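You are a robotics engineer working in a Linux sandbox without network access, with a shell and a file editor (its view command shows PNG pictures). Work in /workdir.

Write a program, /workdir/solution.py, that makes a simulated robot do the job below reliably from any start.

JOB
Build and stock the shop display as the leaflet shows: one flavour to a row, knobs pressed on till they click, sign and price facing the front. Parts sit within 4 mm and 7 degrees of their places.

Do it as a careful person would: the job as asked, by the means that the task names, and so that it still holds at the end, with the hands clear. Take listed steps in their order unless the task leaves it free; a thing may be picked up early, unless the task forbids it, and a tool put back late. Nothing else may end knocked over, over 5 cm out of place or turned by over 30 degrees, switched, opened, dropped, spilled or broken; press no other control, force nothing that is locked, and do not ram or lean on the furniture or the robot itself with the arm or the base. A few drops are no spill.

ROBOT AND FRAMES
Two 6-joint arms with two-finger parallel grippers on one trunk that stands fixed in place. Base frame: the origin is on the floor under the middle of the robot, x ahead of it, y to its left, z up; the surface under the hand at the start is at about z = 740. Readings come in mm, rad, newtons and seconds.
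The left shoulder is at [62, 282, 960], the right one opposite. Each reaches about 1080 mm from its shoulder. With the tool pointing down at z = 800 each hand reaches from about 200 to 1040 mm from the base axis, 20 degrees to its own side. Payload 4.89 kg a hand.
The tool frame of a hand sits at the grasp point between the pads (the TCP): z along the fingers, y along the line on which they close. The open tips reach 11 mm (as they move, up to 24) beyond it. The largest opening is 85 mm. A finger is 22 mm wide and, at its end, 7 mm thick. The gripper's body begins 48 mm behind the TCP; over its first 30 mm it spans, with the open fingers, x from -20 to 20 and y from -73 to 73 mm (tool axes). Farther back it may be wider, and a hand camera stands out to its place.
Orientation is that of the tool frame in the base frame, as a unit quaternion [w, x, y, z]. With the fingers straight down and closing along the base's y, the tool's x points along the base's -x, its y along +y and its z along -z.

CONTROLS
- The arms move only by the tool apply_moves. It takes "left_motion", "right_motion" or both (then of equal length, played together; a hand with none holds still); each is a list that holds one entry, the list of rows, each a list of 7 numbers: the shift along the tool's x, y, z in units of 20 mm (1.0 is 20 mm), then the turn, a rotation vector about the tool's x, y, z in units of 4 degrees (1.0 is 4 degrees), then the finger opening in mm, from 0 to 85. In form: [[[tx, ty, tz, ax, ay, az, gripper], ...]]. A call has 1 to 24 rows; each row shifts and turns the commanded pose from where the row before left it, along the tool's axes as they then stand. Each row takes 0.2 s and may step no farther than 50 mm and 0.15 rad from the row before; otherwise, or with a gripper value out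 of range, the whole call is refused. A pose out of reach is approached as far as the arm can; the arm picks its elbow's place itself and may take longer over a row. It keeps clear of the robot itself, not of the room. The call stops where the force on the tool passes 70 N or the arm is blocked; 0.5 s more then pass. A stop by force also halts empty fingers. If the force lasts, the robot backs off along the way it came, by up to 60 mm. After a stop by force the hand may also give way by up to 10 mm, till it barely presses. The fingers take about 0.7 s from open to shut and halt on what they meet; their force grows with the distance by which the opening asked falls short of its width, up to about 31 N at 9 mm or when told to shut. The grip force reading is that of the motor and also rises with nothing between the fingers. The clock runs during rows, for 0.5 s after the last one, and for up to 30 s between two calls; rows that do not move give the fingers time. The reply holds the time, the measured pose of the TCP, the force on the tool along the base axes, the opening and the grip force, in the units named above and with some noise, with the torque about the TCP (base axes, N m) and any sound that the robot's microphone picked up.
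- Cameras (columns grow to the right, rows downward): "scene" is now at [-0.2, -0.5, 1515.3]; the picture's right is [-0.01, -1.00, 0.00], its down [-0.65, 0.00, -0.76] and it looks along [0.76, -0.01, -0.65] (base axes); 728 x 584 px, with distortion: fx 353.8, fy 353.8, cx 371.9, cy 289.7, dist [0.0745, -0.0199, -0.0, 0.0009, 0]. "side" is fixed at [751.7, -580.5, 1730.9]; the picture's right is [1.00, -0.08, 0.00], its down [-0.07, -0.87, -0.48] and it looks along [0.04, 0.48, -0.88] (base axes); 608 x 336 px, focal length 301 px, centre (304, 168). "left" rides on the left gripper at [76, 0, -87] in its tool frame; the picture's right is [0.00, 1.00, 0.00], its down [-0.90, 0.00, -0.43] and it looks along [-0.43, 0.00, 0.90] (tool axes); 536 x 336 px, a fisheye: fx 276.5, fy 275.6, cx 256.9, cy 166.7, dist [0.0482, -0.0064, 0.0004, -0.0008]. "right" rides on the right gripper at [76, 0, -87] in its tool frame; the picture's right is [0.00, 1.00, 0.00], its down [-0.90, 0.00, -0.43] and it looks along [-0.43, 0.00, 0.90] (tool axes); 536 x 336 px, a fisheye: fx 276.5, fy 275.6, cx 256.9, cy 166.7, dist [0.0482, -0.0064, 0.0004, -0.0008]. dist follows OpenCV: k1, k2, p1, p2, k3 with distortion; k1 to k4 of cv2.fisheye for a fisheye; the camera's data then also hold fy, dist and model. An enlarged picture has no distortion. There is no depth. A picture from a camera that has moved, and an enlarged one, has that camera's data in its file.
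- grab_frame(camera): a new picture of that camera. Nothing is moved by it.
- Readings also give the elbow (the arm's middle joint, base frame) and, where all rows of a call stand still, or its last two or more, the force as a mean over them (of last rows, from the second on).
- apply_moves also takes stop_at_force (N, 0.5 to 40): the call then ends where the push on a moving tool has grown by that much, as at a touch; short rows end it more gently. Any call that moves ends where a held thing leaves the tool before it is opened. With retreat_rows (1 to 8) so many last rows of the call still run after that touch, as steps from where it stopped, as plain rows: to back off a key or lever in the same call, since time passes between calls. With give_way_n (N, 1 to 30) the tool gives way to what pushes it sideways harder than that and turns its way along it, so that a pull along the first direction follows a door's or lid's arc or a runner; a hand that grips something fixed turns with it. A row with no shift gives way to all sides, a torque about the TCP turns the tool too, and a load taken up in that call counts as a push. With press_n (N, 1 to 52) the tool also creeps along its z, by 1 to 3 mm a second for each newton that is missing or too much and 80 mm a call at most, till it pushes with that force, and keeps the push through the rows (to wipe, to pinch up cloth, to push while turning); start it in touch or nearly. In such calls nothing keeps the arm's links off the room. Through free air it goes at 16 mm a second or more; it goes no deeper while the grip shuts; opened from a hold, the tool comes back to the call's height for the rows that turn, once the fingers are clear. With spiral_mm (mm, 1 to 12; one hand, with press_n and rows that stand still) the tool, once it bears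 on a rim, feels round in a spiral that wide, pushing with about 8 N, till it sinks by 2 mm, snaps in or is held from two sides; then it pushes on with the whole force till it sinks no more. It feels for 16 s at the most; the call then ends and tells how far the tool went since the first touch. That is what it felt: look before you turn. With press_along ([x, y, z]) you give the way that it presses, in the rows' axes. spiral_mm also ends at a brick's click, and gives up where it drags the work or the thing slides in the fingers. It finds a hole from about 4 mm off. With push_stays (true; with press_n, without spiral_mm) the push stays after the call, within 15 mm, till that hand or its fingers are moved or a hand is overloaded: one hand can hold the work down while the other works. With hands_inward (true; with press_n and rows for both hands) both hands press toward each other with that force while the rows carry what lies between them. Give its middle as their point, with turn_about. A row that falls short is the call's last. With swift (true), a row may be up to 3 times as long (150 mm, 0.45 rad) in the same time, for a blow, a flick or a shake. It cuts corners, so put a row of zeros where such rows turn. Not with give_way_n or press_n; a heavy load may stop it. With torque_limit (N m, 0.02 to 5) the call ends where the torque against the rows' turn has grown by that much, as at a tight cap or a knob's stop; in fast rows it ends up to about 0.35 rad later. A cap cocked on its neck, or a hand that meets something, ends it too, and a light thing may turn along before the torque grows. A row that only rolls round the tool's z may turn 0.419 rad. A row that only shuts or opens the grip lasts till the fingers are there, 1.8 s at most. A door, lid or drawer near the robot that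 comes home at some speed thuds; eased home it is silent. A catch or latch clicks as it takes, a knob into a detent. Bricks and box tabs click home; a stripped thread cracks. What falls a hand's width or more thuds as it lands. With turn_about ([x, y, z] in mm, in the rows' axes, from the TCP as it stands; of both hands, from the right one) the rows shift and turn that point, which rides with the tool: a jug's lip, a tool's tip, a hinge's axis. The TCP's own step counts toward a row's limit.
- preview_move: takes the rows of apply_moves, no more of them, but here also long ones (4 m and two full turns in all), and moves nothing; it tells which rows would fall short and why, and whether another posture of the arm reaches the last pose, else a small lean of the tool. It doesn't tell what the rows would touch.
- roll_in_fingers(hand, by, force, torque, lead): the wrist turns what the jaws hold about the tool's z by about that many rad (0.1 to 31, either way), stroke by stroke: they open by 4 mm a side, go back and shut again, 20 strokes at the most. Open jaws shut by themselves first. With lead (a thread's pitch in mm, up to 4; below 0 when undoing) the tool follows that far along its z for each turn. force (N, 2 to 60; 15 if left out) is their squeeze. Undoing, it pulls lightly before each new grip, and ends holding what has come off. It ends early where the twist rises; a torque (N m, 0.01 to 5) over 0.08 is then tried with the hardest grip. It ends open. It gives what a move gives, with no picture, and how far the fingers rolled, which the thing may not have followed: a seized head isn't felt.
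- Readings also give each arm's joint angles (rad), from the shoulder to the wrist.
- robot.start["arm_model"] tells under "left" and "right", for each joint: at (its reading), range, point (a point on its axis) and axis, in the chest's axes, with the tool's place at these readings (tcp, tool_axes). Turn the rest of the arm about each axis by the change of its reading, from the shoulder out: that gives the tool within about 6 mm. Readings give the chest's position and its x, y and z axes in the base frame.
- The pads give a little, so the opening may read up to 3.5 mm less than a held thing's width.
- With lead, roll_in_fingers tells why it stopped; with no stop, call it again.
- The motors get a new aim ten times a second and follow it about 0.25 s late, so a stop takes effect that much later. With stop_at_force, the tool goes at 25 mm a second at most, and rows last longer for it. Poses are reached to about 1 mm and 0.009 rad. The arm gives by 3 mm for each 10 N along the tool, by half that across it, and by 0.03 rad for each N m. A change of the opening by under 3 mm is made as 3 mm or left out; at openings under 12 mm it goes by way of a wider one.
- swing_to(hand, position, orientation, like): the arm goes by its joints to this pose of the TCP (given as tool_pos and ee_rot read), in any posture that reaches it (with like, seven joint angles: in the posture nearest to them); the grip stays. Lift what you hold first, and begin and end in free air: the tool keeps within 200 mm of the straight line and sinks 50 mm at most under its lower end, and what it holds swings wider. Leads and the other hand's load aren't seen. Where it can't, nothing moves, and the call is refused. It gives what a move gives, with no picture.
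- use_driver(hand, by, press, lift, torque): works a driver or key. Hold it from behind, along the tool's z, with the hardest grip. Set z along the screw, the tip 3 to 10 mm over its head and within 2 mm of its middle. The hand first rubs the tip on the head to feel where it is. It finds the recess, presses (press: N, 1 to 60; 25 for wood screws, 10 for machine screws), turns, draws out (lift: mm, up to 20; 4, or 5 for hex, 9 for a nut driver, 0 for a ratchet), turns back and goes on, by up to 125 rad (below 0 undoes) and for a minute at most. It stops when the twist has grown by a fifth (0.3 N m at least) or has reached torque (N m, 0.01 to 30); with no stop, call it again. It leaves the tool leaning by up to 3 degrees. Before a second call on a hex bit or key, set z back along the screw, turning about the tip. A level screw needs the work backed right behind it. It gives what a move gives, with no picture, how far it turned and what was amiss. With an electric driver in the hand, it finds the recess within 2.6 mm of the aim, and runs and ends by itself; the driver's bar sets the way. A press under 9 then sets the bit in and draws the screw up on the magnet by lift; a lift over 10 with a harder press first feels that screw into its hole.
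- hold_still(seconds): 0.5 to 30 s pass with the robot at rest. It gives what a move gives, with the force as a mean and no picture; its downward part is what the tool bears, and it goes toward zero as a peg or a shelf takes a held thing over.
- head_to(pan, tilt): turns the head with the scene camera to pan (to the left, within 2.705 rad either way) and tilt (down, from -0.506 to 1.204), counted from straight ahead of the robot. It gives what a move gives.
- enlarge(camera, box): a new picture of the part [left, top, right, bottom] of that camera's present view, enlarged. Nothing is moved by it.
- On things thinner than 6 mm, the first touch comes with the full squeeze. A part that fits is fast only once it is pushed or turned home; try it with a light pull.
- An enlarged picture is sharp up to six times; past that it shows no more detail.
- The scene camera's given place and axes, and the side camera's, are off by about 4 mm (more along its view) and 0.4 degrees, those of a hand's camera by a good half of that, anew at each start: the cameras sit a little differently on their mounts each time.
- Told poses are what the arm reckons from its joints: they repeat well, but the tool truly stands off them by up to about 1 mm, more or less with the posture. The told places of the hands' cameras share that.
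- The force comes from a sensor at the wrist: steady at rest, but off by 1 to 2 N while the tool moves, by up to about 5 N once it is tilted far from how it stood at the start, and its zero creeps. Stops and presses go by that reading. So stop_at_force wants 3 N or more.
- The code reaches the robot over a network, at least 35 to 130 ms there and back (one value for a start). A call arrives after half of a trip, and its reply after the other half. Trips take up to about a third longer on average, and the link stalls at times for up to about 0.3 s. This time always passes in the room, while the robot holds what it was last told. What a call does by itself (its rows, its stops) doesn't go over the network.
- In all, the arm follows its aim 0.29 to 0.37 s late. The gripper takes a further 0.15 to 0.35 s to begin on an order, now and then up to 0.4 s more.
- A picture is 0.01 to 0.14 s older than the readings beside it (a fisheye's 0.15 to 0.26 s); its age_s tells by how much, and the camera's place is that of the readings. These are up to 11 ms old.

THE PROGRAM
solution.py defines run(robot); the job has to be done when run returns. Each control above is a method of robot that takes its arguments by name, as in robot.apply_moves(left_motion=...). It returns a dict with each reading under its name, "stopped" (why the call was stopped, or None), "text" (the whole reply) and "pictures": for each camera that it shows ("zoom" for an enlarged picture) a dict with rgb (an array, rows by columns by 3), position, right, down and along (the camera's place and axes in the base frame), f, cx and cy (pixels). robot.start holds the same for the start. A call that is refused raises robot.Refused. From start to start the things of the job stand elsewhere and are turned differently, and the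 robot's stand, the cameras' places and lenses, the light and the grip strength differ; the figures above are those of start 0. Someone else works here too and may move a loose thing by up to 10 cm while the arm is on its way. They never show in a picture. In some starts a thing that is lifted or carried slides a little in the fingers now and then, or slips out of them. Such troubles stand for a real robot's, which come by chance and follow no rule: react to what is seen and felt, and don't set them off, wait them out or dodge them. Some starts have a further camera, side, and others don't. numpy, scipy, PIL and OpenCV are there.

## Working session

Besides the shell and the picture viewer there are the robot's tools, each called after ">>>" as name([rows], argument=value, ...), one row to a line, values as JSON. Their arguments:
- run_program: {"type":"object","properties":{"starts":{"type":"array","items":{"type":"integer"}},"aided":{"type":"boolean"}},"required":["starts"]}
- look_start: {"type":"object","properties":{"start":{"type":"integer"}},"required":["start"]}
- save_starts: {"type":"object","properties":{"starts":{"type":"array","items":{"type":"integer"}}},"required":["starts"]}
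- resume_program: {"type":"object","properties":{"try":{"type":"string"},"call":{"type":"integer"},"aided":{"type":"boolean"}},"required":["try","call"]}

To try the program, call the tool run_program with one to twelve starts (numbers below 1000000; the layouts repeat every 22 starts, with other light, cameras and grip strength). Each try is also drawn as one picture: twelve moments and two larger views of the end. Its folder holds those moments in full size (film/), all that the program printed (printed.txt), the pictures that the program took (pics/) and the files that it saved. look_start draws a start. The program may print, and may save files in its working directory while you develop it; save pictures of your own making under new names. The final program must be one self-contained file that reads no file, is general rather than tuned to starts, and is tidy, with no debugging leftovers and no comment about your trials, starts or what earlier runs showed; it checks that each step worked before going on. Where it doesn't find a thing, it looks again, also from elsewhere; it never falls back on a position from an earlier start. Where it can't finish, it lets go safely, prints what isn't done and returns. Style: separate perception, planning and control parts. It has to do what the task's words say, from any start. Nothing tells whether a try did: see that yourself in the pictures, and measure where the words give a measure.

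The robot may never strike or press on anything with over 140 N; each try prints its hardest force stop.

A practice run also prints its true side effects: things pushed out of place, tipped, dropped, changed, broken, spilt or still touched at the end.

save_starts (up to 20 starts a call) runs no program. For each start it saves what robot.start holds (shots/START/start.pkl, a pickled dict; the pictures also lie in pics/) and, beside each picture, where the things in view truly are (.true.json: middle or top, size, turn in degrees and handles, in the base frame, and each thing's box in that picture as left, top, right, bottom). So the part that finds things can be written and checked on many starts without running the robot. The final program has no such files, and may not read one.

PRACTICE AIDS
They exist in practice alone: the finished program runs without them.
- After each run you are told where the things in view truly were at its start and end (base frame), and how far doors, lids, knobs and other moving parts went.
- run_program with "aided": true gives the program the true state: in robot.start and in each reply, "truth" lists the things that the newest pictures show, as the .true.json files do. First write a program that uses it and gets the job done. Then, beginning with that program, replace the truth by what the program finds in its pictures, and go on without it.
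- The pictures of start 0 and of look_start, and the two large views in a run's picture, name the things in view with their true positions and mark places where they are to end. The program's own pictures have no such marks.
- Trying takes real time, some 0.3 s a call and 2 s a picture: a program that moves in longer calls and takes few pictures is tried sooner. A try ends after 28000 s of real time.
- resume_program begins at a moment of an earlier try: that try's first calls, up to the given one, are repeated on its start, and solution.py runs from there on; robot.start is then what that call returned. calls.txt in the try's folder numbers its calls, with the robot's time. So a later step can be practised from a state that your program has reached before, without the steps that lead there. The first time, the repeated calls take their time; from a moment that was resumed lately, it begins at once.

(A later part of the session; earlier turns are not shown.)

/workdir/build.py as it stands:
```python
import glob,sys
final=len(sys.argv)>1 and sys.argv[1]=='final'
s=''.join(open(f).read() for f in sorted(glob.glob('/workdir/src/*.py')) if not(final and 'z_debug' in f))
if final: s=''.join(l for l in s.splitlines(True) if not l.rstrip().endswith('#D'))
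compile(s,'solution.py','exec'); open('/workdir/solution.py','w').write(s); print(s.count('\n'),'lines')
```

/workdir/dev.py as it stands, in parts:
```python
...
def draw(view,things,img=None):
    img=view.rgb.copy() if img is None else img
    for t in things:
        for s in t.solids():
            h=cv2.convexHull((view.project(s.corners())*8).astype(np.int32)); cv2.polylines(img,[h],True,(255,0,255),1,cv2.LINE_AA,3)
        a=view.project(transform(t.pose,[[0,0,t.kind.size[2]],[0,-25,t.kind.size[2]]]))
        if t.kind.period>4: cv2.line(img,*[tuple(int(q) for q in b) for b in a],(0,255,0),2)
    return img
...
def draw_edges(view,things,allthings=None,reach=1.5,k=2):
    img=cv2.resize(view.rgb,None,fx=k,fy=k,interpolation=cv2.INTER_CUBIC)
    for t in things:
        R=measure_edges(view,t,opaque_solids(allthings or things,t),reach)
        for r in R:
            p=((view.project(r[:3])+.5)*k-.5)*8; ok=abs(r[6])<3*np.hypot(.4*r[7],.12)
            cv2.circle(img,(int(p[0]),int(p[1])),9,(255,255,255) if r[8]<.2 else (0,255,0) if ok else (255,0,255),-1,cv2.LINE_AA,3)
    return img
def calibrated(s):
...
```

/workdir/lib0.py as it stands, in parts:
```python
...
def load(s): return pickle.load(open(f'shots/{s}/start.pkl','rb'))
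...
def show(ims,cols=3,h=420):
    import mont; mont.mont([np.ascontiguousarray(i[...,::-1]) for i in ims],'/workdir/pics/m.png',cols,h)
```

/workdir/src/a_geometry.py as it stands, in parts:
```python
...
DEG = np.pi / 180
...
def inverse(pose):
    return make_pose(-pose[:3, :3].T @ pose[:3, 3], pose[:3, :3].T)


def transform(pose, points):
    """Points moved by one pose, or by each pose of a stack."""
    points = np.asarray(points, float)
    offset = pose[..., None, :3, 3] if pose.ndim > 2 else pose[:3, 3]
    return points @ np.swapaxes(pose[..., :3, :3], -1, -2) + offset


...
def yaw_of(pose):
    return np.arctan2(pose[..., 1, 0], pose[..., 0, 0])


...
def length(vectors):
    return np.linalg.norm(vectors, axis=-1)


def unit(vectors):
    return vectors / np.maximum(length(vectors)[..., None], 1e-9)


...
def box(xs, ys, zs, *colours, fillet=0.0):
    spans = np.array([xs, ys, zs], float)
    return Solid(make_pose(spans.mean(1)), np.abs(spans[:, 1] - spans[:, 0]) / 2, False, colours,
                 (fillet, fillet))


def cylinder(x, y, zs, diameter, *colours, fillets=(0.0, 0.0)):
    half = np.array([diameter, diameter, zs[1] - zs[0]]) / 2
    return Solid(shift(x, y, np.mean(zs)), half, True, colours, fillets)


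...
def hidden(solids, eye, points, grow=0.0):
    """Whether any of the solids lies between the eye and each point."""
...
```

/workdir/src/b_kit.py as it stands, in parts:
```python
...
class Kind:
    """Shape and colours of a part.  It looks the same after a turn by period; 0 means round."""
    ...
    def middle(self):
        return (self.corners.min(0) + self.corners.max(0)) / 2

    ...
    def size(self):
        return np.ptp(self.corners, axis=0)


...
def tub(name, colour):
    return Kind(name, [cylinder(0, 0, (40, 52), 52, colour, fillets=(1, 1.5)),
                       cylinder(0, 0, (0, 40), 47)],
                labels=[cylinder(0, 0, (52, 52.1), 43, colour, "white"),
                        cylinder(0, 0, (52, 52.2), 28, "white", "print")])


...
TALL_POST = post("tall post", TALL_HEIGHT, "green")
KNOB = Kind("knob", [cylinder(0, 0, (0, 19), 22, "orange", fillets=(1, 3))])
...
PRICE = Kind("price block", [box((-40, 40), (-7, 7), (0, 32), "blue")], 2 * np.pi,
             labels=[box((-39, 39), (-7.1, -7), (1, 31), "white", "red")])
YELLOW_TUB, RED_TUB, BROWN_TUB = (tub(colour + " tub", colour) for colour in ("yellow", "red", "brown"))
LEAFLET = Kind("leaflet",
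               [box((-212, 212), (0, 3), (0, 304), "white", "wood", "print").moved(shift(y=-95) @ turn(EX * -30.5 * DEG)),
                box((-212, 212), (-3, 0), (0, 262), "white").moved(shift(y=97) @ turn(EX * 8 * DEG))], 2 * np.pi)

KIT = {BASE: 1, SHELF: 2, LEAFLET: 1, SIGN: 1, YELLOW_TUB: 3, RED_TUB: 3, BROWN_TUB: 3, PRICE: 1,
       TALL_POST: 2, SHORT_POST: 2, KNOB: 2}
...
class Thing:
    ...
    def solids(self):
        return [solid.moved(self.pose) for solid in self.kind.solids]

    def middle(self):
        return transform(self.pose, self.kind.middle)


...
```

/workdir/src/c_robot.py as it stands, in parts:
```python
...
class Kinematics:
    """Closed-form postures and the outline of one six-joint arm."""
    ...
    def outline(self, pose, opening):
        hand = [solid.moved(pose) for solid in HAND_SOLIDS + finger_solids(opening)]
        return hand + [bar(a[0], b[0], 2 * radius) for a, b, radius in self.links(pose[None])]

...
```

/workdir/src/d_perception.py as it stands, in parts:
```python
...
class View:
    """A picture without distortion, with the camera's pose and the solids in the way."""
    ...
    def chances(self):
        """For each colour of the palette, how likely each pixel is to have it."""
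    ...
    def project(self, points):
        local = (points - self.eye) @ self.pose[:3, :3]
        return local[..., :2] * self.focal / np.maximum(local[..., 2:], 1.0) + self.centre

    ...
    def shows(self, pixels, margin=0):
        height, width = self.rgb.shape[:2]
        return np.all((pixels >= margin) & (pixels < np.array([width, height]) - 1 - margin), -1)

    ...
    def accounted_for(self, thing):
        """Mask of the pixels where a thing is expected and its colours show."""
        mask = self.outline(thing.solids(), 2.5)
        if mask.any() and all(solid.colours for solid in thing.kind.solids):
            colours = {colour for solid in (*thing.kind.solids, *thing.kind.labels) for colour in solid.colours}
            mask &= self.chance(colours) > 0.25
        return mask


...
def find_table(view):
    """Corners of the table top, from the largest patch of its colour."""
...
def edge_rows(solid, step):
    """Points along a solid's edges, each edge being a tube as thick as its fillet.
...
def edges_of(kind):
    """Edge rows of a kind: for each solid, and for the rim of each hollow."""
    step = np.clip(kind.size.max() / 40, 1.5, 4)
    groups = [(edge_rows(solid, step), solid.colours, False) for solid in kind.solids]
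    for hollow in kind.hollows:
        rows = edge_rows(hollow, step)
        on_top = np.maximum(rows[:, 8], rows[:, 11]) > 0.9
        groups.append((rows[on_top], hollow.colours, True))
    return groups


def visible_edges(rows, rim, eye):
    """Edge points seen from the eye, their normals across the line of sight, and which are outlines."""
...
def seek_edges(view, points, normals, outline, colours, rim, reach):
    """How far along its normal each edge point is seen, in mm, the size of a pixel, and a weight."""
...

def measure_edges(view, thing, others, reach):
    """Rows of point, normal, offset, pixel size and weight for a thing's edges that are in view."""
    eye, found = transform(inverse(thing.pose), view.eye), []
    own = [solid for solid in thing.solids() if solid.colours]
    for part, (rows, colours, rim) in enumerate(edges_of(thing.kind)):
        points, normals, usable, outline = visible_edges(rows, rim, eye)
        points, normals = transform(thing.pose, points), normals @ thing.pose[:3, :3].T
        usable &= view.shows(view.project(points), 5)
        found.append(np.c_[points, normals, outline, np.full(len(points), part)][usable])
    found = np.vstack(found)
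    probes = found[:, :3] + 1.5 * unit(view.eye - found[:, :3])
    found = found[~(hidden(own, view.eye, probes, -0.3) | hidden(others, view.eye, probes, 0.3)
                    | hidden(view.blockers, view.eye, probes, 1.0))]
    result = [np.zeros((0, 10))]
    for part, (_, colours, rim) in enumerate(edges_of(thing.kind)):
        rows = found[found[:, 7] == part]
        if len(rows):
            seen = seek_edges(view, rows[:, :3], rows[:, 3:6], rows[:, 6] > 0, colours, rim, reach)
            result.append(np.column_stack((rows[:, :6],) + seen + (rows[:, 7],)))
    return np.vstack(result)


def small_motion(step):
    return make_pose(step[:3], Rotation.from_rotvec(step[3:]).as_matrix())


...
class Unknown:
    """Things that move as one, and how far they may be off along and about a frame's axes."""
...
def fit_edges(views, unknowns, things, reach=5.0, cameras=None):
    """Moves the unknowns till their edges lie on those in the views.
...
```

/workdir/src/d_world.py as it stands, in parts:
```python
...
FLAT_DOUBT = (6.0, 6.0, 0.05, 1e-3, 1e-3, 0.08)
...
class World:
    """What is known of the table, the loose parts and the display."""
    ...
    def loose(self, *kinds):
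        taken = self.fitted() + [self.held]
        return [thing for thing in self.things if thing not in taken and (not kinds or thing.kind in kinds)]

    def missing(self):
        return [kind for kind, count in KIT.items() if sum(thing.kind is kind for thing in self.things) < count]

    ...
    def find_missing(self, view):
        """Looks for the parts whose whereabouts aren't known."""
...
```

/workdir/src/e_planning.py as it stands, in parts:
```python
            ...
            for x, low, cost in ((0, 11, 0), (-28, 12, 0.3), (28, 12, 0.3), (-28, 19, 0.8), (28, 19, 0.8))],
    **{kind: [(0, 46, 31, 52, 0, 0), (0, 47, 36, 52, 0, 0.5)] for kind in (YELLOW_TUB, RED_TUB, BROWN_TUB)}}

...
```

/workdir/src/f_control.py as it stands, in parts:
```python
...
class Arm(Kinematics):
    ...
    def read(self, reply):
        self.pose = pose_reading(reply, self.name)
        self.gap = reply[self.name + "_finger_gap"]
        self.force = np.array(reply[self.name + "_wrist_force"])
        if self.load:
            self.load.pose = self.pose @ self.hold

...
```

```bash
cd /workdir; python3 - <<'E'
import re
p='src/b_kit.py'; s=open(p).read()
s=s.replace('box((-212, 212), (-3, 0), (0, 262), "white").moved','box((-212, 212), (-3, 0), (0, 262)).moved'); open(p,'w').write(s)
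p='src/d_perception.py'; s=open(p).read()
s=s.replace('''        if mask.any() and all(solid.colours for solid in thing.kind.solids):''','''        if mask.any() and thing.kind not in TUBS:''')
open(p,'w').write(s)
p='src/b_kit.py'; s=open(p).read()
s=s.replace('YELLOW_TUB, RED_TUB, BROWN_TUB = (tub(colour + " tub", colour) for colour in ("yellow", "red", "brown"))','TUBS = YELLOW_TUB, RED_TUB, BROWN_TUB = [tub(colour + " tub", colour) for colour in ("yellow", "red", "brown")]')
open(p,'w').write(s)
p='src/e_planning.py'; s=open(p).read()
s=s.replace("for kind in (YELLOW_TUB, RED_TUB, BROWN_TUB)}}","for kind in TUBS}}")
open(p,'w').write(s)
E
cat > exp/wtest.py <<'E'
from dev import *
import dev
def nt(*a):
    if a[0]=='rejected' or (a[0]=='found' and a[1] in('price block','leaflet')): print('  ',*[np.round(x,2) if not isinstance(x,str) else x for x in a])
dev.note=nt
for s in map(int,sys.argv[1:]):
    T,w,B,O,tab=calibrated(s); W=World(); W.table=find_table(w); W.find_missing(w); m=[k.name for k in W.missing()]
    for v in O:
        if W.missing(): W.find_missing(v)
    err=[min(length(q.pose[:2,3]-t.pose[:2,3]) for q in W.things if q.kind is t.kind) for t in T if any(q.kind is t.kind for q in W.things)]
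    print('world',s,m,[k.name for k in W.missing()],'err %.1f'%max(err),[ (t.pose[:2,3].round(),round(yaw_of(t.pose)/DEG)) for t in T if t.kind is PRICE])
E
PYTHONPATH=$PYTHONPATH:. python3 exp/wtest.py 3 4 0 1
```

```text
   found leaflet [1122.11  -89.66] -89.3 0.42 0.48
   rejected price block [662.61 -82.66] 0.76 1.0
   found price block [662.48 -82.8 ] -159.35 0.94 1.0
world 3 ['price block'] [] err 4.8 [(array([663., -81.]), -160)]
   found leaflet [1133.92  -14.34] -100.98 0.41 0.46
   rejected price block [620.92 113.66] 0.64 1.0
   rejected short post [1256.25  -73.92] 0.33 0.43
   rejected price block [617.92 110.66] 0.72 0.99
world 4 ['price block', 'short post'] ['price block'] err 2.5 [(array([621., 114.]), -116)]
   found leaflet [1123.82  104.56] -90.6 0.43 0.47
   found price block [669.06 -16.21] 70.59 1.0 1.0
world 0 [] [] err 2.9 [(array([669., -16.]), 70)]
   found leaflet [1148.24  -79.55] -102.28 0.36 0.43
   found price block [628.23 191.43] 90.8 1.0 1.0
   rejected short post [1288.19 -139.9 ] 0.33 0.41
world 1 ['short post'] [] err 4.4 [(array([628., 192.]), 91)]
```

```bash
cd /workdir; cat > /tmp/t.py <<'E'
from dev import *
ims=[]
for s in (4,3):
    T,w,B,O,tab=calibrated(s)
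    p=[t for t in T if t.kind is PRICE][0]
    for v in [w]+O:
        px=v.project(p.middle())
        if v.shows(px,10):
            im=draw_edges(v,[p],T,1.5,4); c=(px*4).astype(int); r=int(4*55*v.focal/length(p.middle()-v.eye))
            ims.append(cv2.resize(im[max(c[1]-r,0):c[1]+r,max(c[0]-r,0):c[0]+r],(360,360)))
show(ims,3,360)
E
PYTHONPATH=$PYTHONPATH:. python3 /tmp/t.py
```

```text
(no output)
```

View /workdir/pics/m.png

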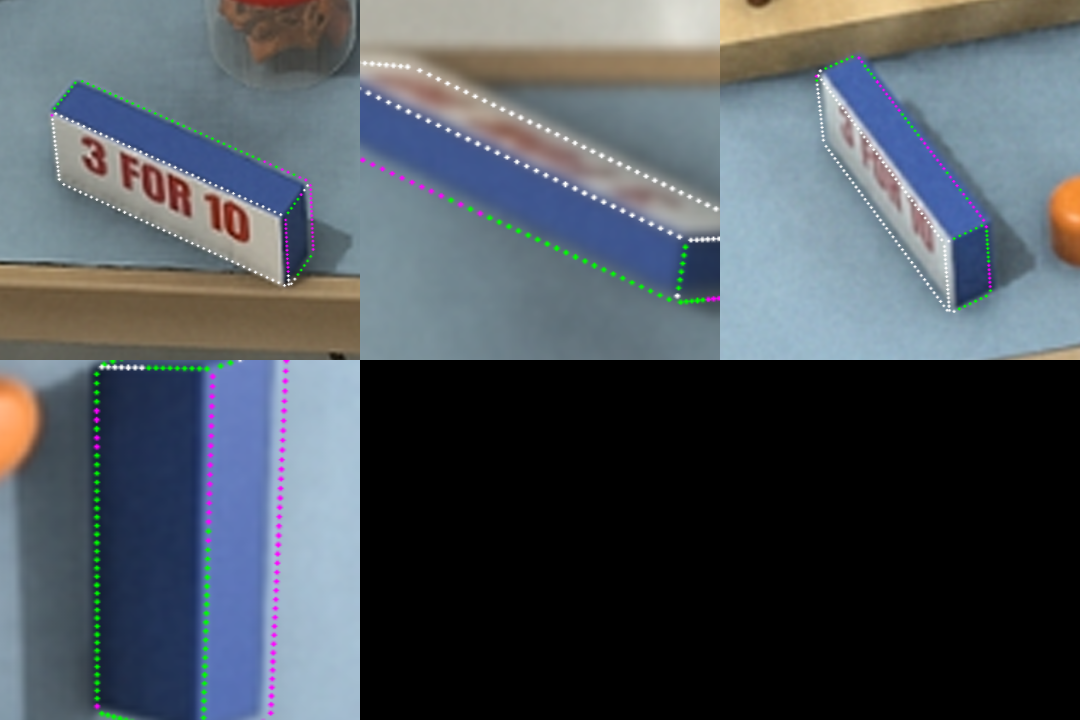

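```bash
cd /workdir; python3 - <<'E'
p='src/b_kit.py'; s=open(p).read()
s=s.replace('box((-39, 39), (-7.1, -7), (1, 31), "white", "red")','box((-40, 40), (-7.1, -7), (0, 32), "white", "red")'); open(p,'w').write(s)
p='src/d_perception.py'; s=open(p).read()
s=s.replace('''    groups = [(edge_rows(solid, step), solid.colours, False) for solid in kind.solids]
''','''    flush = tuple(label.colours[0] for label in kind.labels if label.half[0] == kind.solids[0].half[0])
    groups = [(edge_rows(solid, step), solid.colours + flush, False) for solid in kind.solids]
''')
open(p,'w').write(s)
E
PYTHONPATH=$PYTHONPATH:. python3 exp/wtest.py 3 4 2 5 6 7 8 9 10; python3 build.py
```

```text
   found leaflet [1122.11  -89.66] -89.3 0.42 0.48
   found price block [663.93 -82.85] -159.9 0.76 1.0
world 3 [] [] err 4.8 [(array([663., -81.]), -160)]
   found leaflet [1133.92  -14.34] -100.98 0.41 0.46
   found price block [621.01 114.92] -117.08 0.64 1.0
   rejected short post [1256.25  -73.92] 0.33 0.43
world 4 ['short post'] [] err 2.5 [(array([621., 114.]), -116)]
   found leaflet [1131.82  -70.9 ] -101.84 0.4 0.44
   found price block [ 678.7  -133.17] -85.0 0.62 1.0
world 2 [] [] err 3.8 [(array([ 678., -134.]), -85)]
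   found leaflet [1135.68  -17.06] -97.09 0.4 0.45
   found price block [ 658.52 -157.68] -168.74 0.75 1.0
world 5 [] [] err 3.4 [(array([ 659., -158.]), -168)]
   found leaflet [1168.7    66.65] -99.25 0.44 0.48
   found price block [689.72 135.96] 71.49 1.0 1.0
   rejected short post [1141.7    -5.85] 0.31 0.46
world 6 ['short post'] ['short post'] err 405.4 [(array([689., 135.]), 72)]
   found leaflet [1129.82  -81.92] -88.87 0.4 0.45
   found price block [ 670.39 -124.38] 120.84 1.0 1.0
world 7 [] [] err 3.2 [(array([ 671., -125.]), 120)]
   found leaflet [1120.87   12.33] -89.74 0.42 0.48
   found price block [717.79  90.42] -89.6 0.51 0.78
world 8 [] [] err 2.1 [(array([717.,  89.]), -90)]
   found leaflet [1123.16 -141.  ] -94.49 0.41 0.47
   found price block [664.21 -91.37] 166.4 1.0 1.0
   rejected short post [1091.33 -251.5 ] 0.39 0.42
world 9 ['short post'] [] err 4.5 [(array([663., -90.]), -14)]
   found leaflet [1142.52  -65.4 ] -94.93 0.39 0.44
   found price block [653.28 -43.41] -156.16 0.72 1.0
   rejected short post [1292.52 -112.4 ] 0.34 0.43
   rejected short post [1088.27    2.1 ] 0.25 0.46
world 10 ['short post'] [] err 3.2 [(array([653., -43.]), -156)]
1981 lines
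```

>>> run_program(starts=[0])

```text
start 0: the program ran to its end; ended at 258 s after 122 calls; force stops 0; side effects: none; picture: runs/010_start0/film.png
truly, at the start (base frame, mm): display base middle [860.0, -65.0, 756.0], turned -93.0 degrees; short post middle [609.0, -262.0, 764.0], turned -99.0 degrees; short post middle [1018.0, -171.0, 764.0], turned -148.0 degrees; display shelf middle [680.0, -355.0, 746.0], turned -89.0 degrees; tall post middle [869.0, -440.0, 781.0], turned 147.0 degrees; tall post middle [891.0, -366.0, 781.0], turned -108.0 degrees; display shelf middle [776.0, -361.0, 746.0], turned -86.0 degrees; header sign middle [947.0, -375.0, 797.0], turned -92.0 degrees; price block middle [669.0, -16.0, 756.0], turned 70.0 degrees; spiral cracker tub middle [888.0, 437.0, 766.0], turned 31.0 degrees; spiral cracker tub middle [613.0, 275.0, 766.0], turned 61.0 degrees; spiral cracker tub middle [831.0, 184.0, 766.0], turned 97.0 degrees; macaroni tub middle [792.0, 319.0, 766.0], turned -37.0 degrees; macaroni tub middle [713.0, 450.0, 766.0], turned 62.0 degrees; macaroni tub middle [970.0, 218.0, 766.0], turned -119.0 degrees; cheese stick tub middle [959.0, 129.0, 766.0], turned 70.0 degrees
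truly, at the end (base frame, mm): display base middle [760.0, -64.0, 756.0], turned -93.0 degrees; short post middle [609.0, -262.0, 764.0], turned -99.0 degrees; short post middle [1018.0, -171.0, 764.0], turned -148.0 degrees; display shelf middle [680.0, -355.0, 746.0], turned -89.0 degrees; tall post middle [869.0, -440.0, 781.0], turned 147.0 degrees; tall post middle [892.0, -366.0, 782.0], turned -113.0 degrees; display shelf middle [776.0, -361.0, 746.0], turned -86.0 degrees; header sign middle [947.0, -375.0, 797.0], turned -92.0 degrees; price block middle [738.0, -553.0, 756.0], turned -3.0 degrees; spiral cracker tub middle [888.0, 437.0, 766.0], turned 31.0 degrees; spiral cracker tub middle [613.0, 275.0, 766.0], turned 61.0 degrees; spiral cracker tub middle [831.0, 184.0, 766.0], turned 97.0 degrees; macaroni tub middle [792.0, 319.0, 766.0], turned -37.0 degrees; macaroni tub middle [713.0, 450.0, 766.0], turned 62.0 degrees; macaroni tub middle [970.0, 218.0, 766.0], turned -119.0 degrees; cheese stick tub middle [959.0, 129.0, 766.0], turned 70.0 degrees
Not done: the right arm stopped: stopped in row 8 (right hand): the held thing left the tool; the commanded pose is now the measured one
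```

```bash
cd /workdir/runs/010_start0; ls; cut -c1-200 log.txt | tail -90; tail -22 moves.txt | cut -c1-260
```

```text
calls.txt
film
film.png
log.txt
moves.txt
pics
printed.txt
snaps.pkl
solution.py
8 found knob [687.5 -141.3] 0.00 0.94 1.00
22 pic 8 left
26 pic 10 left
30 pic 12 left
42 pic 16 right
46 pic 18 right
50 pic 20 right
50 calibration 0.96
50 found shelf [681.3 -356.1] 91.28 0.89 1.00
50 found shelf [777.2 -361.2] 94.15 0.88 1.00
50 found leaflet [1127.9 100.4] -88.44 0.42 0.47
50 found header sign [948.8 -374.6] -92.18 0.79 1.00
50 found yellow tub [717.6 137.3] -0.00 0.80 1.00
50 found yellow tub [935.0 336.6] -0.00 0.70 1.00
50 found yellow tub [958.0 130.5] -0.00 0.67 0.78
50 found red tub [710.8 449.7] -0.00 0.86 1.00
50 found red tub [790.0 318.8] -0.00 0.82 1.00
50 found red tub [968.2 219.4] -0.00 0.54 0.67
50 found brown tub [611.8 275.0] -0.00 0.87 1.00
50 found brown tub [830.1 184.0] -0.00 0.77 1.00
50 found brown tub [885.6 437.7] -0.00 0.76 1.00
50 found price block [669.0 -16.2] 70.66 1.00 1.00
50 found tall post [894.0 -365.8] -0.00 0.86 1.00
50 found tall post [871.6 -440.5] -0.00 0.83 0.95
50 found short post [610.9 -263.1] -0.00 0.98 1.00
50 found short post [1019.7 -170.0] -0.00 0.91 1.00
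50 found knob [637.7 -149.1] -0.00 0.96 1.00
50 found knob [683.8 -143.9] 0.00 0.94 1.00
50 gone price block [669.0 -16.2] 0.42 1.00
50 found price block [671.2 -10.6] 70.68 0.38 0.73
50 gone price block [671.2 -10.6] 0.11 1.00
65 pic 22 right
75 pic 25 left
85 pic 28 right
89 pic 30 right
89 gone knob [634.6 -152.3] 0.28 1.00
98 pic 33 left
107 pic 36 right
107 found price block [668.9 -15.1] 71.47 0.73 1.00
107 found knob [636.5 -149.6] 0.00 0.99 1.00
107 base goal [760.1 -64.6] -92.32
112 pic 38 right
118 pic 42 right
120 TROUBLE the knob has moved
122 pic 45 right
128 pic 49 right
131 TROUBLE the knob has moved
132 pic 52 right
138 pic 56 right
140 settle 1 [-0.4 0.7 -0.3]
142 gripped knob 21.20 [-0.3 -0.8 -0.3]
147 pic 61 right
147   fit knob 0.82 28 [-0.0 -0.3 0.9 0.0 -0.1 0.0]
147   fit knob 0.79 29 [-0.4 -0.3 1.6 -0.0 -1.0 0.0]
154 REPLY stopped in row 8 (right hand): the force on the tool changed by as much as was asked; the commanded pose now lies on the row's line, as far along as the tool got {'stopped in row 8 (right ha
158 pic 67 right
162 pic 69 right
168 pic 73 right
170 settle 1 [-0.3 0.4 -0.0]
171 gripped price block 14.00 [0.2 -0.6 -0.0]
178 pic 78 right
178   fit price block 1.00 95 [-0.8 0.1 0.8 -0.0 0.4 -0.2]
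178   fit price block 1.00 95 [-1.1 0.1 1.1 -0.1 0.3 -0.2]
184 REPLY stopped in row 6 (right hand): the force on the tool changed by as much as was asked; the commanded pose now lies on the row's line, as far along as the tool got {'stopped in row 6 (right ha
189 pic 84 right
193 pic 86 right
199 pic 90 right
200 settle 1 [-0.5 -0.2 -0.4]
202 gripped knob 21.60 [-0.5 0.1 -0.4]
208 pic 95 right
208   fit knob 0.72 29 [0.2 -0.2 0.6 0.0 -0.1 0.0]
208   fit knob 0.81 27 [0.1 -0.3 1.1 0.0 -2.6 0.0]
215 REPLY stopped in row 7 (right hand): the force on the tool changed by as much as was asked; the commanded pose now lies on the row's line, as far along as the tool got {'stopped in row 7 (right ha
219 pic 101 right
225 pic 103 right
225 display [0.0 -0.0 0.0] 0.87 305
230 pic 107 right
230 display [0.1 0.1 0.0] 0.96 238
232 settle 1 [-0.0 -0.0 0.1]
234 gripped base 20.90 [0.1 0.1 0.2]
243 pic 113 right
243 display [-0.1 -0.1 0.0] 0.96 305
243 plan left tall post True right 1.23 [27.8 0.0 8.0]
247 pic 115 right
253 pic 119 right
254 settle 1 [0.2 -0.5 -0.5]
256 gripped tall post 23.80 [0.3 0.2 -0.5]
258 REPLY stopped in row 8 (right hand): the held thing left the tool; the commanded pose is now the measured one {'stopped in row 8 (right hand)': 'the held thing left the tool; the commanded pose is
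258 TROUBLE the right arm stopped: stopped in row 8 (right hand): the held thing left the tool; the commanded pose is now the measured one
258 GAVE UP the right arm stopped: stopped in row 8 (right hand): the held thing left the tool; the commanded pose is now the measured one
#94 208.4 r [867.2 -525.2 830.9] [1.3 0.4 -1.0] gap 21.6 F [-0.8 0.4 -0.1] T [-0.07, -0.12, 0.0]   
#96 209.5 r [865.4 -525.3 833.1] [0.4 0.5 -0.5] gap 21.6 F [-0.3 1.0 -0.2] T [-0.14, -0.04, 0.0]   
#97 212.9 r [866.5 -525.5 776.4] [1.5 0.3 -0.2] gap 21.6 F [0.0 0.5 -0.1] T [-0.07, 0.01, 0.03] {'stop_at_force': 8.0}  
#98 215.1 r [866.5 -525.6 767.2] [1.5 0.2 2.4] gap 21.6 F [-0.6 1.1 0.7] T [-0.16, -0.09, 0.02] {'stop_at_force': 5.0} stopped in row 7 (right hand): the force on the tool changed by as much as was asked; the commanded pose now lies on the row's line, as far a
#99 216.8 r [866.5 -525.6 767.3] [0.0 0.0 0.1] gap 28.4 F [-0.5 1.0 0.2] T [-0.14, -0.07, 0.03]   
#100 219.4 r [866.4 -525.9 832.4] [-0.1 -0.3 0.2] gap 28.4 F [-0.7 1.0 0.0] T [-0.15, -0.1, 0.0]   
#102 224.7 r [807.6 -96.5 841.8] [-0.1 0.0 -0.9] gap 43.6 F [-0.5 0.4 -0.1] T [-0.06, -0.08, 0.0]   
#104 226.0 r [807.6 -96.5 842.7] [-0.4 0.2 -0.9] gap 43.6 F [-0.3 0.8 0.2] T [-0.11, -0.05, 0.01]   
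#105 229.5 r [808.0 -96.6 780.4] [0.0 0.1 -1.2] gap 43.6 F [-1.1 0.3 0.2] T [-0.04, -0.17, 0.02] {'stop_at_force': 7.0}  
#106 230.5 r [808.0 -96.7 780.4] [0.0 -0.0 -1.2] gap 43.6 F [-0.8 0.4 0.2] T [-0.05, -0.13, 0.02]   
#108 231.8 r [807.8 -96.5 777.8] [-0.0 -0.0 -1.2] gap 43.6 F [-0.2 0.6 0.2] T [-0.07, -0.04, 0.01]   
#109 233.8 r [807.6 -96.4 777.8] [-0.2 0.1 -1.2] gap 20.9 F [-0.8 0.8 0.2] T [-0.17, -0.27, -0.1]   
#110 238.7 r [707.6 -95.7 777.9] [-0.1 0.8 -1.0] gap 20.9 F [3.7 1.1 -0.1] T [-0.16, 0.06, -0.1]   
#111 240.5 r [706.9 -95.9 777.4] [-0.8 0.6 -1.5] gap 43.6 F [-0.2 0.8 0.2] T [-0.1, -0.04, 0.02]   
#112 242.8 r [706.7 -96.0 842.7] [-1.0 0.5 -1.2] gap 43.6 F [-0.3 0.9 -0.5] T [-0.13, -0.05, -0.01]   
#114 247.0 r [890.7 -366.6 853.1] [-1.3 -0.1 -1.5] gap 36.4 F [-0.6 1.2 -0.1] T [-0.18, -0.08, 0.0]   
#116 248.3 r [891.5 -364.7 855.4] [-1.2 0.8 -0.6] gap 36.4 F [-0.8 0.3 -0.6] T [-0.03, -0.13, 0.0]   
#117 251.9 r [891.3 -364.7 793.4] [-1.4 0.8 -0.6] gap 36.4 F [0.1 0.4 0.6] T [-0.05, 0.03, 0.02] {'stop_at_force': 7.0}  
#118 252.8 r [891.2 -364.7 793.4] [-1.5 0.8 -0.6] gap 36.4 F [0.3 0.4 0.4] T [-0.05, 0.05, 0.02]   
#120 254.3 r [893.9 -366.7 789.1] [-1.3 0.2 -1.1] gap 36.4 F [-0.2 0.7 -0.1] T [-0.09, -0.02, 0.01]   
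#121 256.0 r [893.9 -366.6 789.2] [-1.3 0.3 -1.0] gap 23.8 F [0.3 0.8 0.3] T [-0.1, 0.02, 0.01]   
#122 258.1 r [893.7 -366.5 854.6] [-1.5 0.4 -0.6] gap 0.0 F [-0.2 1.3 -0.5] T [-0.16, -0.04, -0.02]  stopped in row 8 (right hand): the held thing left the tool; the commanded pose is now the measured one {'stopped in row 8 (right hand)': 'the held thing left 
```

```bash
cd /workdir; cat >> dev.py <<'E'
import pickle
KINDS={k.name:k for k in KIT}
def run_dir(r,s=None):
    return sorted(glob.glob('/workdir/runs/%03d_start%s'%(r,'*' if s is None else s)))[0]
def snaps(r,s=None):
    out={}
    with open(run_dir(r,s)+'/snaps.pkl','rb') as f:
        while True:
            try: d=pickle.load(f)
            except EOFError: break
            out[d['n']]=d
    return out
_K={}
def snap_view(d):
    if not _K:
        st=load(0)
        for n in('left','right'): _K[n]=Kinematics(n,st)
    v=View(d['camera'],cv2.imdecode(d['jpg'],1)[...,::-1].copy(),d['pose'],d['f'],d['c']); v.tone=d['tone']
    v.blockers=[s for n,P,g in d['arms'] for s in _K[n].outline(P,min(g,85))]
    return v
def snap_world(d):
    W=World(); W.table=d['table']; W.things=[Thing(KINDS[n],p) for n,p in d['things']]
    W.held=None if d['held'] is None else W.things[d['held']]
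    for p,i in zip(W.places,d['fitted']): p.thing=None if i is None else W.things[i]
    return W
E
cat > sv.py <<'E'
# sv.py RUN START n[:m][e|r] ...   picture n with the things as known at picture m (default n); e: edges, r: raw
from dev import *
r,s=int(sys.argv[1]),sys.argv[2]; S=snaps(r,s); ims=[]; H=int(os.environ.get('H',500)); C=int(os.environ.get('C',3))
for a in sys.argv[3:]:
    mode=a[-1] if a[-1] in 'er' else ''; a=a.rstrip('er').split(':'); v=snap_view(S[int(a[0])]); W=snap_world(S[int(a[-1])])
    vis=[t for t in W.things if (t.middle()-v.eye)@v.pose[:3,2]>30 and t.kind is not LEAFLET]
    im=v.rgb.copy() if mode=='r' else draw_edges(v,vis,W.things) if mode=='e' else draw(v,vis)
    cv2.putText(im,a[0],(5,22),0,.8,(255,255,0),2); ims.append(im)
show(ims,C,H)
E
python3 sv.py 10 0 8:22 10:22 12:22 30 38 42
```

```text
(no output)
```

View /workdir/pics/m.png

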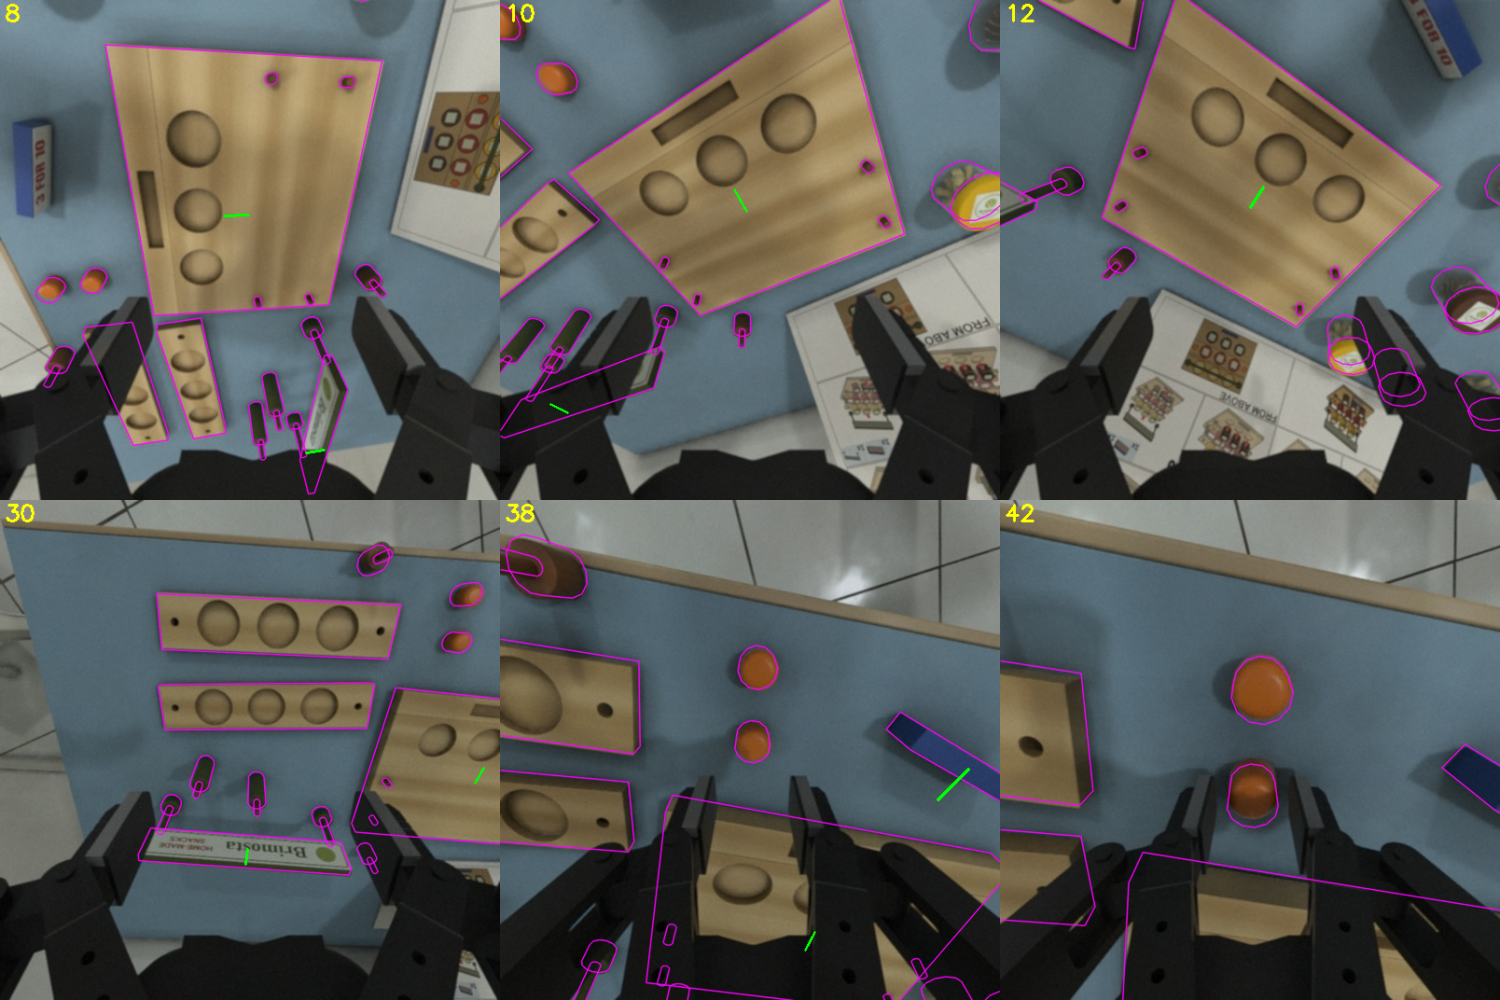

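```bash
cd /workdir; cat > /tmp/t.py <<'E'
from dev import *
S=snaps(10,0); ims=[]
COL=dict(table=(100,140,170),white=(255,255,255),print=(150,190,90),wood=(220,180,120),yellow=(255,230,0),orange=(255,130,0),red=(220,0,0),brown=(100,50,20),green=(0,90,0),blue=(0,0,220),black=(0,0,0))
def classes(v): return np.array([COL[k] for k in v.chances],np.uint8)[np.argmax(list(v.chances.values()),0)]
for n,c,r in((42,(270,310),70),(8,(40,180),70),(61,(270,310),70),(119,(270,290),110)):
    v=snap_view(S[n]); W=snap_world(S[n]); sl=np.s_[max(c[1]-r,0):c[1]+r,max(c[0]-r,0):c[0]+r]
    e=draw_edges(v,[t for t in W.things if t.kind in(KNOB,TALL_POST)],W.things,1.5,4)
    ims+=[e[4*max(c[1]-r,0):4*(c[1]+r),4*max(c[0]-r,0):4*(c[0]+r)],classes(v)[sl]]
    print(n,v.tone)
show(ims,4,380)
E
python3 /tmp/t.py
```

```text
42 [-0.20017837  0.08812758  5.7249017 ]
8 [-0.17409964  0.07379194  5.9074373 ]
61 [-0.20470232  0.08468398  5.6139493 ]
119 [-0.20623793  0.08699359  5.6469126 ]
```

View /workdir/pics/m.png

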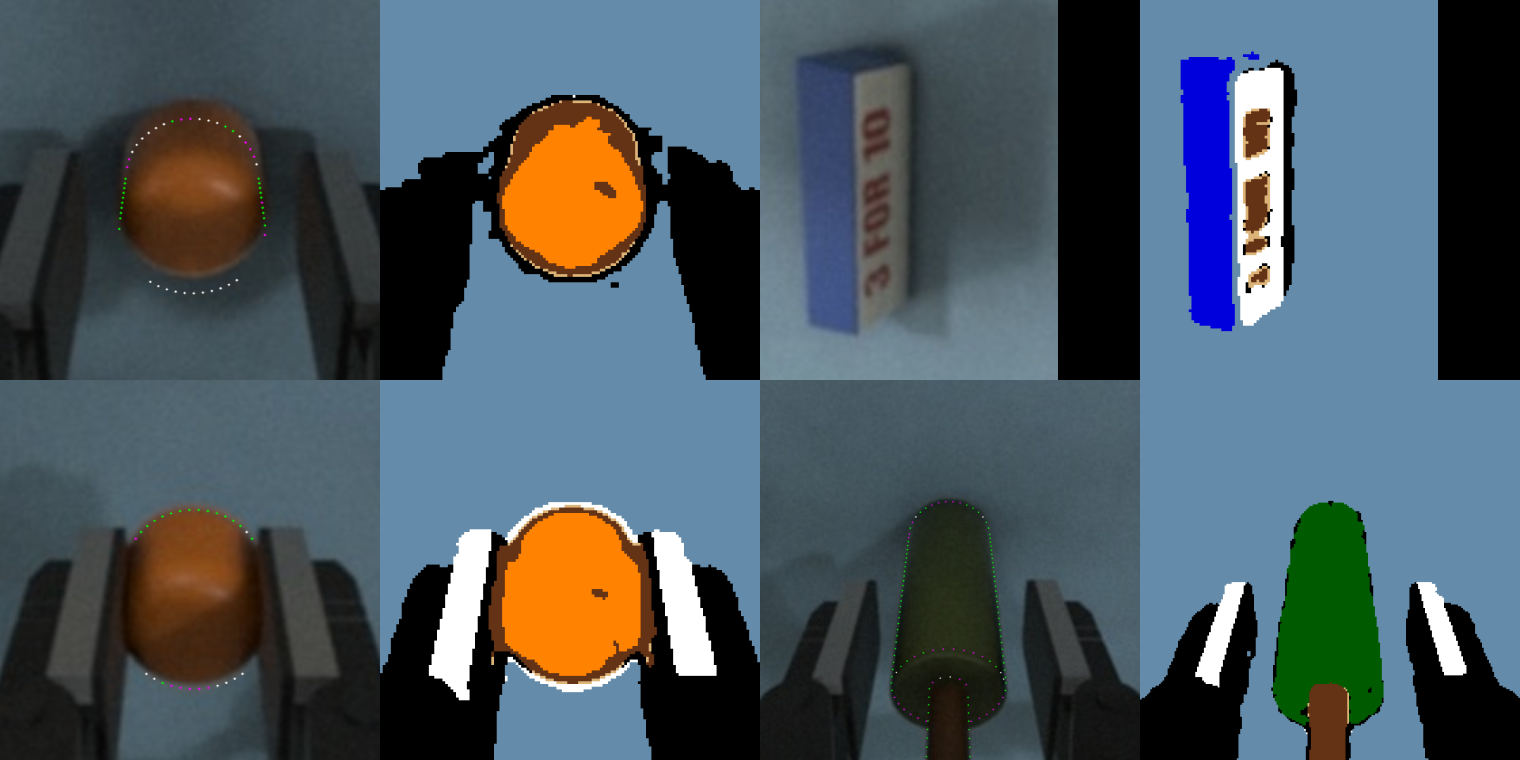

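```bash
cd /workdir; python3 - <<'E'
p='src/b_kit.py'; s=open(p).read()
s=s.replace('(0, 32), "white", "red")','(0, 32), "white", "red", "brown", "wood", "black")'); open(p,'w').write(s)
p='src/d_perception.py'; s=open(p).read()
s=s.replace('step = np.clip(kind.size.max() / 40, 1.5, 4)','step = np.clip(kind.size.max() / 40, 0.8, 4)')
open(p,'w').write(s)
E
cat > /tmp/t.py <<'E'
from dev import *
S=snaps(10,0)
for ns,ref in (((38,42,52,56,20),56),((86,90,67,30),90)):
  V=[snap_view(S[n]) for n in ns]; W=snap_world(S[ref])
  k=min(W.loose(KNOB),key=lambda t:length(t.middle()-V[1].eye))
  for h,f in itertools.product((16,17,18,19,20),(2,3,4,5)):
    K=Kind('k',[cylinder(0,0,(0,h),22,'orange',fillets=(1,f))]); t=Thing(K,k.pose.copy()); u=Unknown([t],t.pose,FLAT_DOUBT)
    fit_edges(V,[u],[t],4); R=np.vstack([measure_edges(v,t,[],1.5) for v in V]); R=R[R[:,8]>.2]
    print(h,f,'%.2f %.2f'%(u.agreement,np.mean(np.minimum(np.abs(R[:,6]),1))),t.pose[:2,3].round(1),end=' | ' if f<5 else '\n')
E
python3 /tmp/t.py; grep -a -i -m3 knob /workdir/start0/pics/*.json | head
```

```text
16 2 0.79 0.33 [ 638.  -148.1] | 16 3 0.77 0.37 [ 638.7 -147.7] | 16 4 0.77 0.38 [ 638.8 -147.7] | 16 5 0.76 0.38 [ 638.8 -147.6]
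17 2 0.74 0.35 [ 637.7 -148.2] | 17 3 0.78 0.36 [ 638.7 -147.8] | 17 4 0.76 0.36 [ 638.7 -147.7] | 17 5 0.75 0.37 [ 638.8 -147.7]
18 2 0.68 0.35 [ 637.4 -148.3] | 18 3 0.79 0.36 [ 638.7 -147.7] | 18 4 0.78 0.36 [ 638.7 -147.7] | 18 5 0.75 0.38 [ 638.8 -147.7]
19 2 0.65 0.39 [ 637.1 -148.5] | 19 3 0.79 0.37 [ 638.6 -147.7] | 19 4 0.79 0.36 [ 638.7 -147.7] | 19 5 0.77 0.36 [ 638.8 -147.7]
20 2 0.62 0.40 [ 636.8 -148.6] | 20 3 0.78 0.38 [ 638.6 -147.7] | 20 4 0.79 0.35 [ 638.7 -147.7] | 20 5 0.82 0.37 [ 638.7 -147.7]
16 2 0.47 0.49 [ 638.6 -147.8] | 16 3 0.47 0.48 [ 639.5 -147.6] | 16 4 0.53 0.39 [ 640.9 -147.3] | 16 5 0.48 0.46 [ 641.1 -147.3]
17 2 0.48 0.50 [ 637.4 -148.1] | 17 3 0.41 0.51 [ 638.8 -147.8] | 17 4 0.52 0.41 [ 640.9 -147.4] | 17 5 0.49 0.40 [ 641.1 -147.4]
18 2 0.48 0.42 [ 636.8 -148.2] | 18 3 0.38 0.57 [ 637.5 -148.1] | 18 4 0.52 0.39 [ 640.7 -147.4] | 18 5 0.48 0.39 [ 640.9 -147.4]
19 2 0.54 0.48 [ 636.3 -148.4] | 19 3 0.47 0.43 [ 640.3 -147.4] | 19 4 0.55 0.40 [ 640.6 -147.3] | 19 5 0.48 0.39 [ 640.8 -147.4]
20 2 0.45 0.49 [ 635.7 -148.6] | 20 3 0.45 0.43 [ 640.4 -147.4] | 20 4 0.51 0.42 [ 640.5 -147.4] | 20 5 0.51 0.41 [ 640.9 -147.4]
```

```bash
cd /workdir; python3 - <<'E'
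p='src/d_perception.py'; s=open(p).read()
old=s[s.index('def measure_edges'):s.index('def small_motion')]
new='''def measure_edges(view, thing, others, reach):
    """Rows of point, normal, offset, pixel size and weight for a thing's edges that are in view."""
    eye, found = transform(inverse(thing.pose), view.eye), []
    for part, (rows, _, rim) in enumerate(edges_of(thing.kind)):
        points, normals, usable, outline = visible_edges(rows, rim, eye)
        siblings = [solid for k, solid in enumerate(thing.kind.solids) if solid.colours and k != part]
        usable &= ~hidden(siblings, eye, points + 1.5 * unit(eye - points), -0.3)
        points, normals = transform(thing.pose, points), normals @ thing.pose[:3, :3].T
        usable &= view.shows(view.project(points), 5)
        found.append(np.c_[points, normals, outline, np.full(len(points), part)][usable])
    found = np.vstack(found)
    probes = found[:, :3] + 1.5 * unit(view.eye - found[:, :3])
    found = found[~(hidden(others, view.eye, probes, 0.3) | hidden(view.blockers, view.eye, probes, 1.0))]
    result = [np.zeros((0, 10))]
    for part, (_, colours, rim) in enumerate(edges_of(thing.kind)):
        rows = found[found[:, 7] == part]
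        if len(rows):
            seen = seek_edges(view, rows[:, :3], rows[:, 3:6], rows[:, 6] > 0, colours, rim, reach)
            result.append(np.column_stack((rows[:, :6],) + seen + (rows[:, 7],)))
    return np.vstack(result)


'''
s=s.replace(old,new); open(p,'w').write(s)
E
sed -i 's/(16,17,18,19,20),(2,3,4,5)/(17,18,19,20,21),(2,3,4,5)/' /tmp/t.py; python3 /tmp/t.py; cat > /tmp/t2.py <<'E'
from dev import *
S=snaps(10,0); ims=[]
for n in (38,42,52,56,86,90,67,30,61,95):
    v=snap_view(S[n]); W=snap_world(S[n]); k=min(W.things,key=lambda t:length(t.middle()-v.eye)+1e3*(t.kind is not KNOB))
    c=v.project(k.middle()).astype(int); r=int(20*v.focal/length(k.middle()-v.eye))
    ims.append(cv2.resize(np.clip(v.rgb[max(c[1]-r,0):c[1]+r,max(c[0]-r,0):c[0]+r]*1.6,0,255).astype(np.uint8),(300,300),interpolation=cv2.INTER_CUBIC))
show(ims,5,300)
E
python3 /tmp/t2.py
```

```text
17 2 0.74 0.35 [ 637.7 -148.2] | 17 3 0.79 0.34 [ 638.  -148.1] | 17 4 0.82 0.35 [ 638.3 -148. ] | 17 5 0.83 0.32 [ 638.5 -147.9]
18 2 0.68 0.35 [ 637.4 -148.3] | 18 3 0.71 0.35 [ 637.7 -148.2] | 18 4 0.78 0.34 [ 637.9 -148.2] | 18 5 0.81 0.35 [ 638.2 -148. ]
19 2 0.65 0.39 [ 637.1 -148.5] | 19 3 0.68 0.36 [ 637.4 -148.3] | 19 4 0.69 0.34 [ 637.6 -148.3] | 19 5 0.76 0.35 [ 637.9 -148.2]
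20 2 0.62 0.40 [ 636.8 -148.6] | 20 3 0.64 0.39 [ 637.  -148.5] | 20 4 0.68 0.37 [ 637.3 -148.4] | 20 5 0.69 0.34 [ 637.6 -148.3]
21 2 0.56 0.43 [ 636.5 -148.8] | 21 3 0.62 0.40 [ 636.7 -148.6] | 21 4 0.63 0.39 [ 637.  -148.5] | 21 5 0.66 0.36 [ 637.2 -148.4]
17 2 0.50 0.48 [ 637.3 -148.1] | 17 3 0.45 0.50 [ 638.2 -147.9] | 17 4 0.47 0.49 [ 638.9 -147.8] | 17 5 0.50 0.49 [ 639.4 -147.7]
18 2 0.50 0.42 [ 636.9 -148.2] | 18 3 0.51 0.47 [ 637.2 -148.1] | 18 4 0.44 0.49 [ 638.  -147.9] | 18 5 0.46 0.49 [ 638.6 -147.8]
19 2 0.55 0.47 [ 636.3 -148.4] | 19 3 0.49 0.42 [ 636.7 -148.3] | 19 4 0.47 0.44 [ 637.1 -148.1] | 19 5 0.48 0.48 [ 637.6 -148. ]
20 2 0.47 0.49 [ 635.7 -148.6] | 20 3 0.51 0.47 [ 636.1 -148.4] | 20 4 0.54 0.43 [ 636.6 -148.3] | 20 5 0.51 0.40 [ 637.  -148.2]
21 2 0.37 0.43 [ 640.4 -147.4] | 21 3 0.46 0.49 [ 635.5 -148.6] | 21 4 0.48 0.47 [ 635.9 -148.5] | 21 5 0.54 0.43 [ 636.4 -148.4]
```

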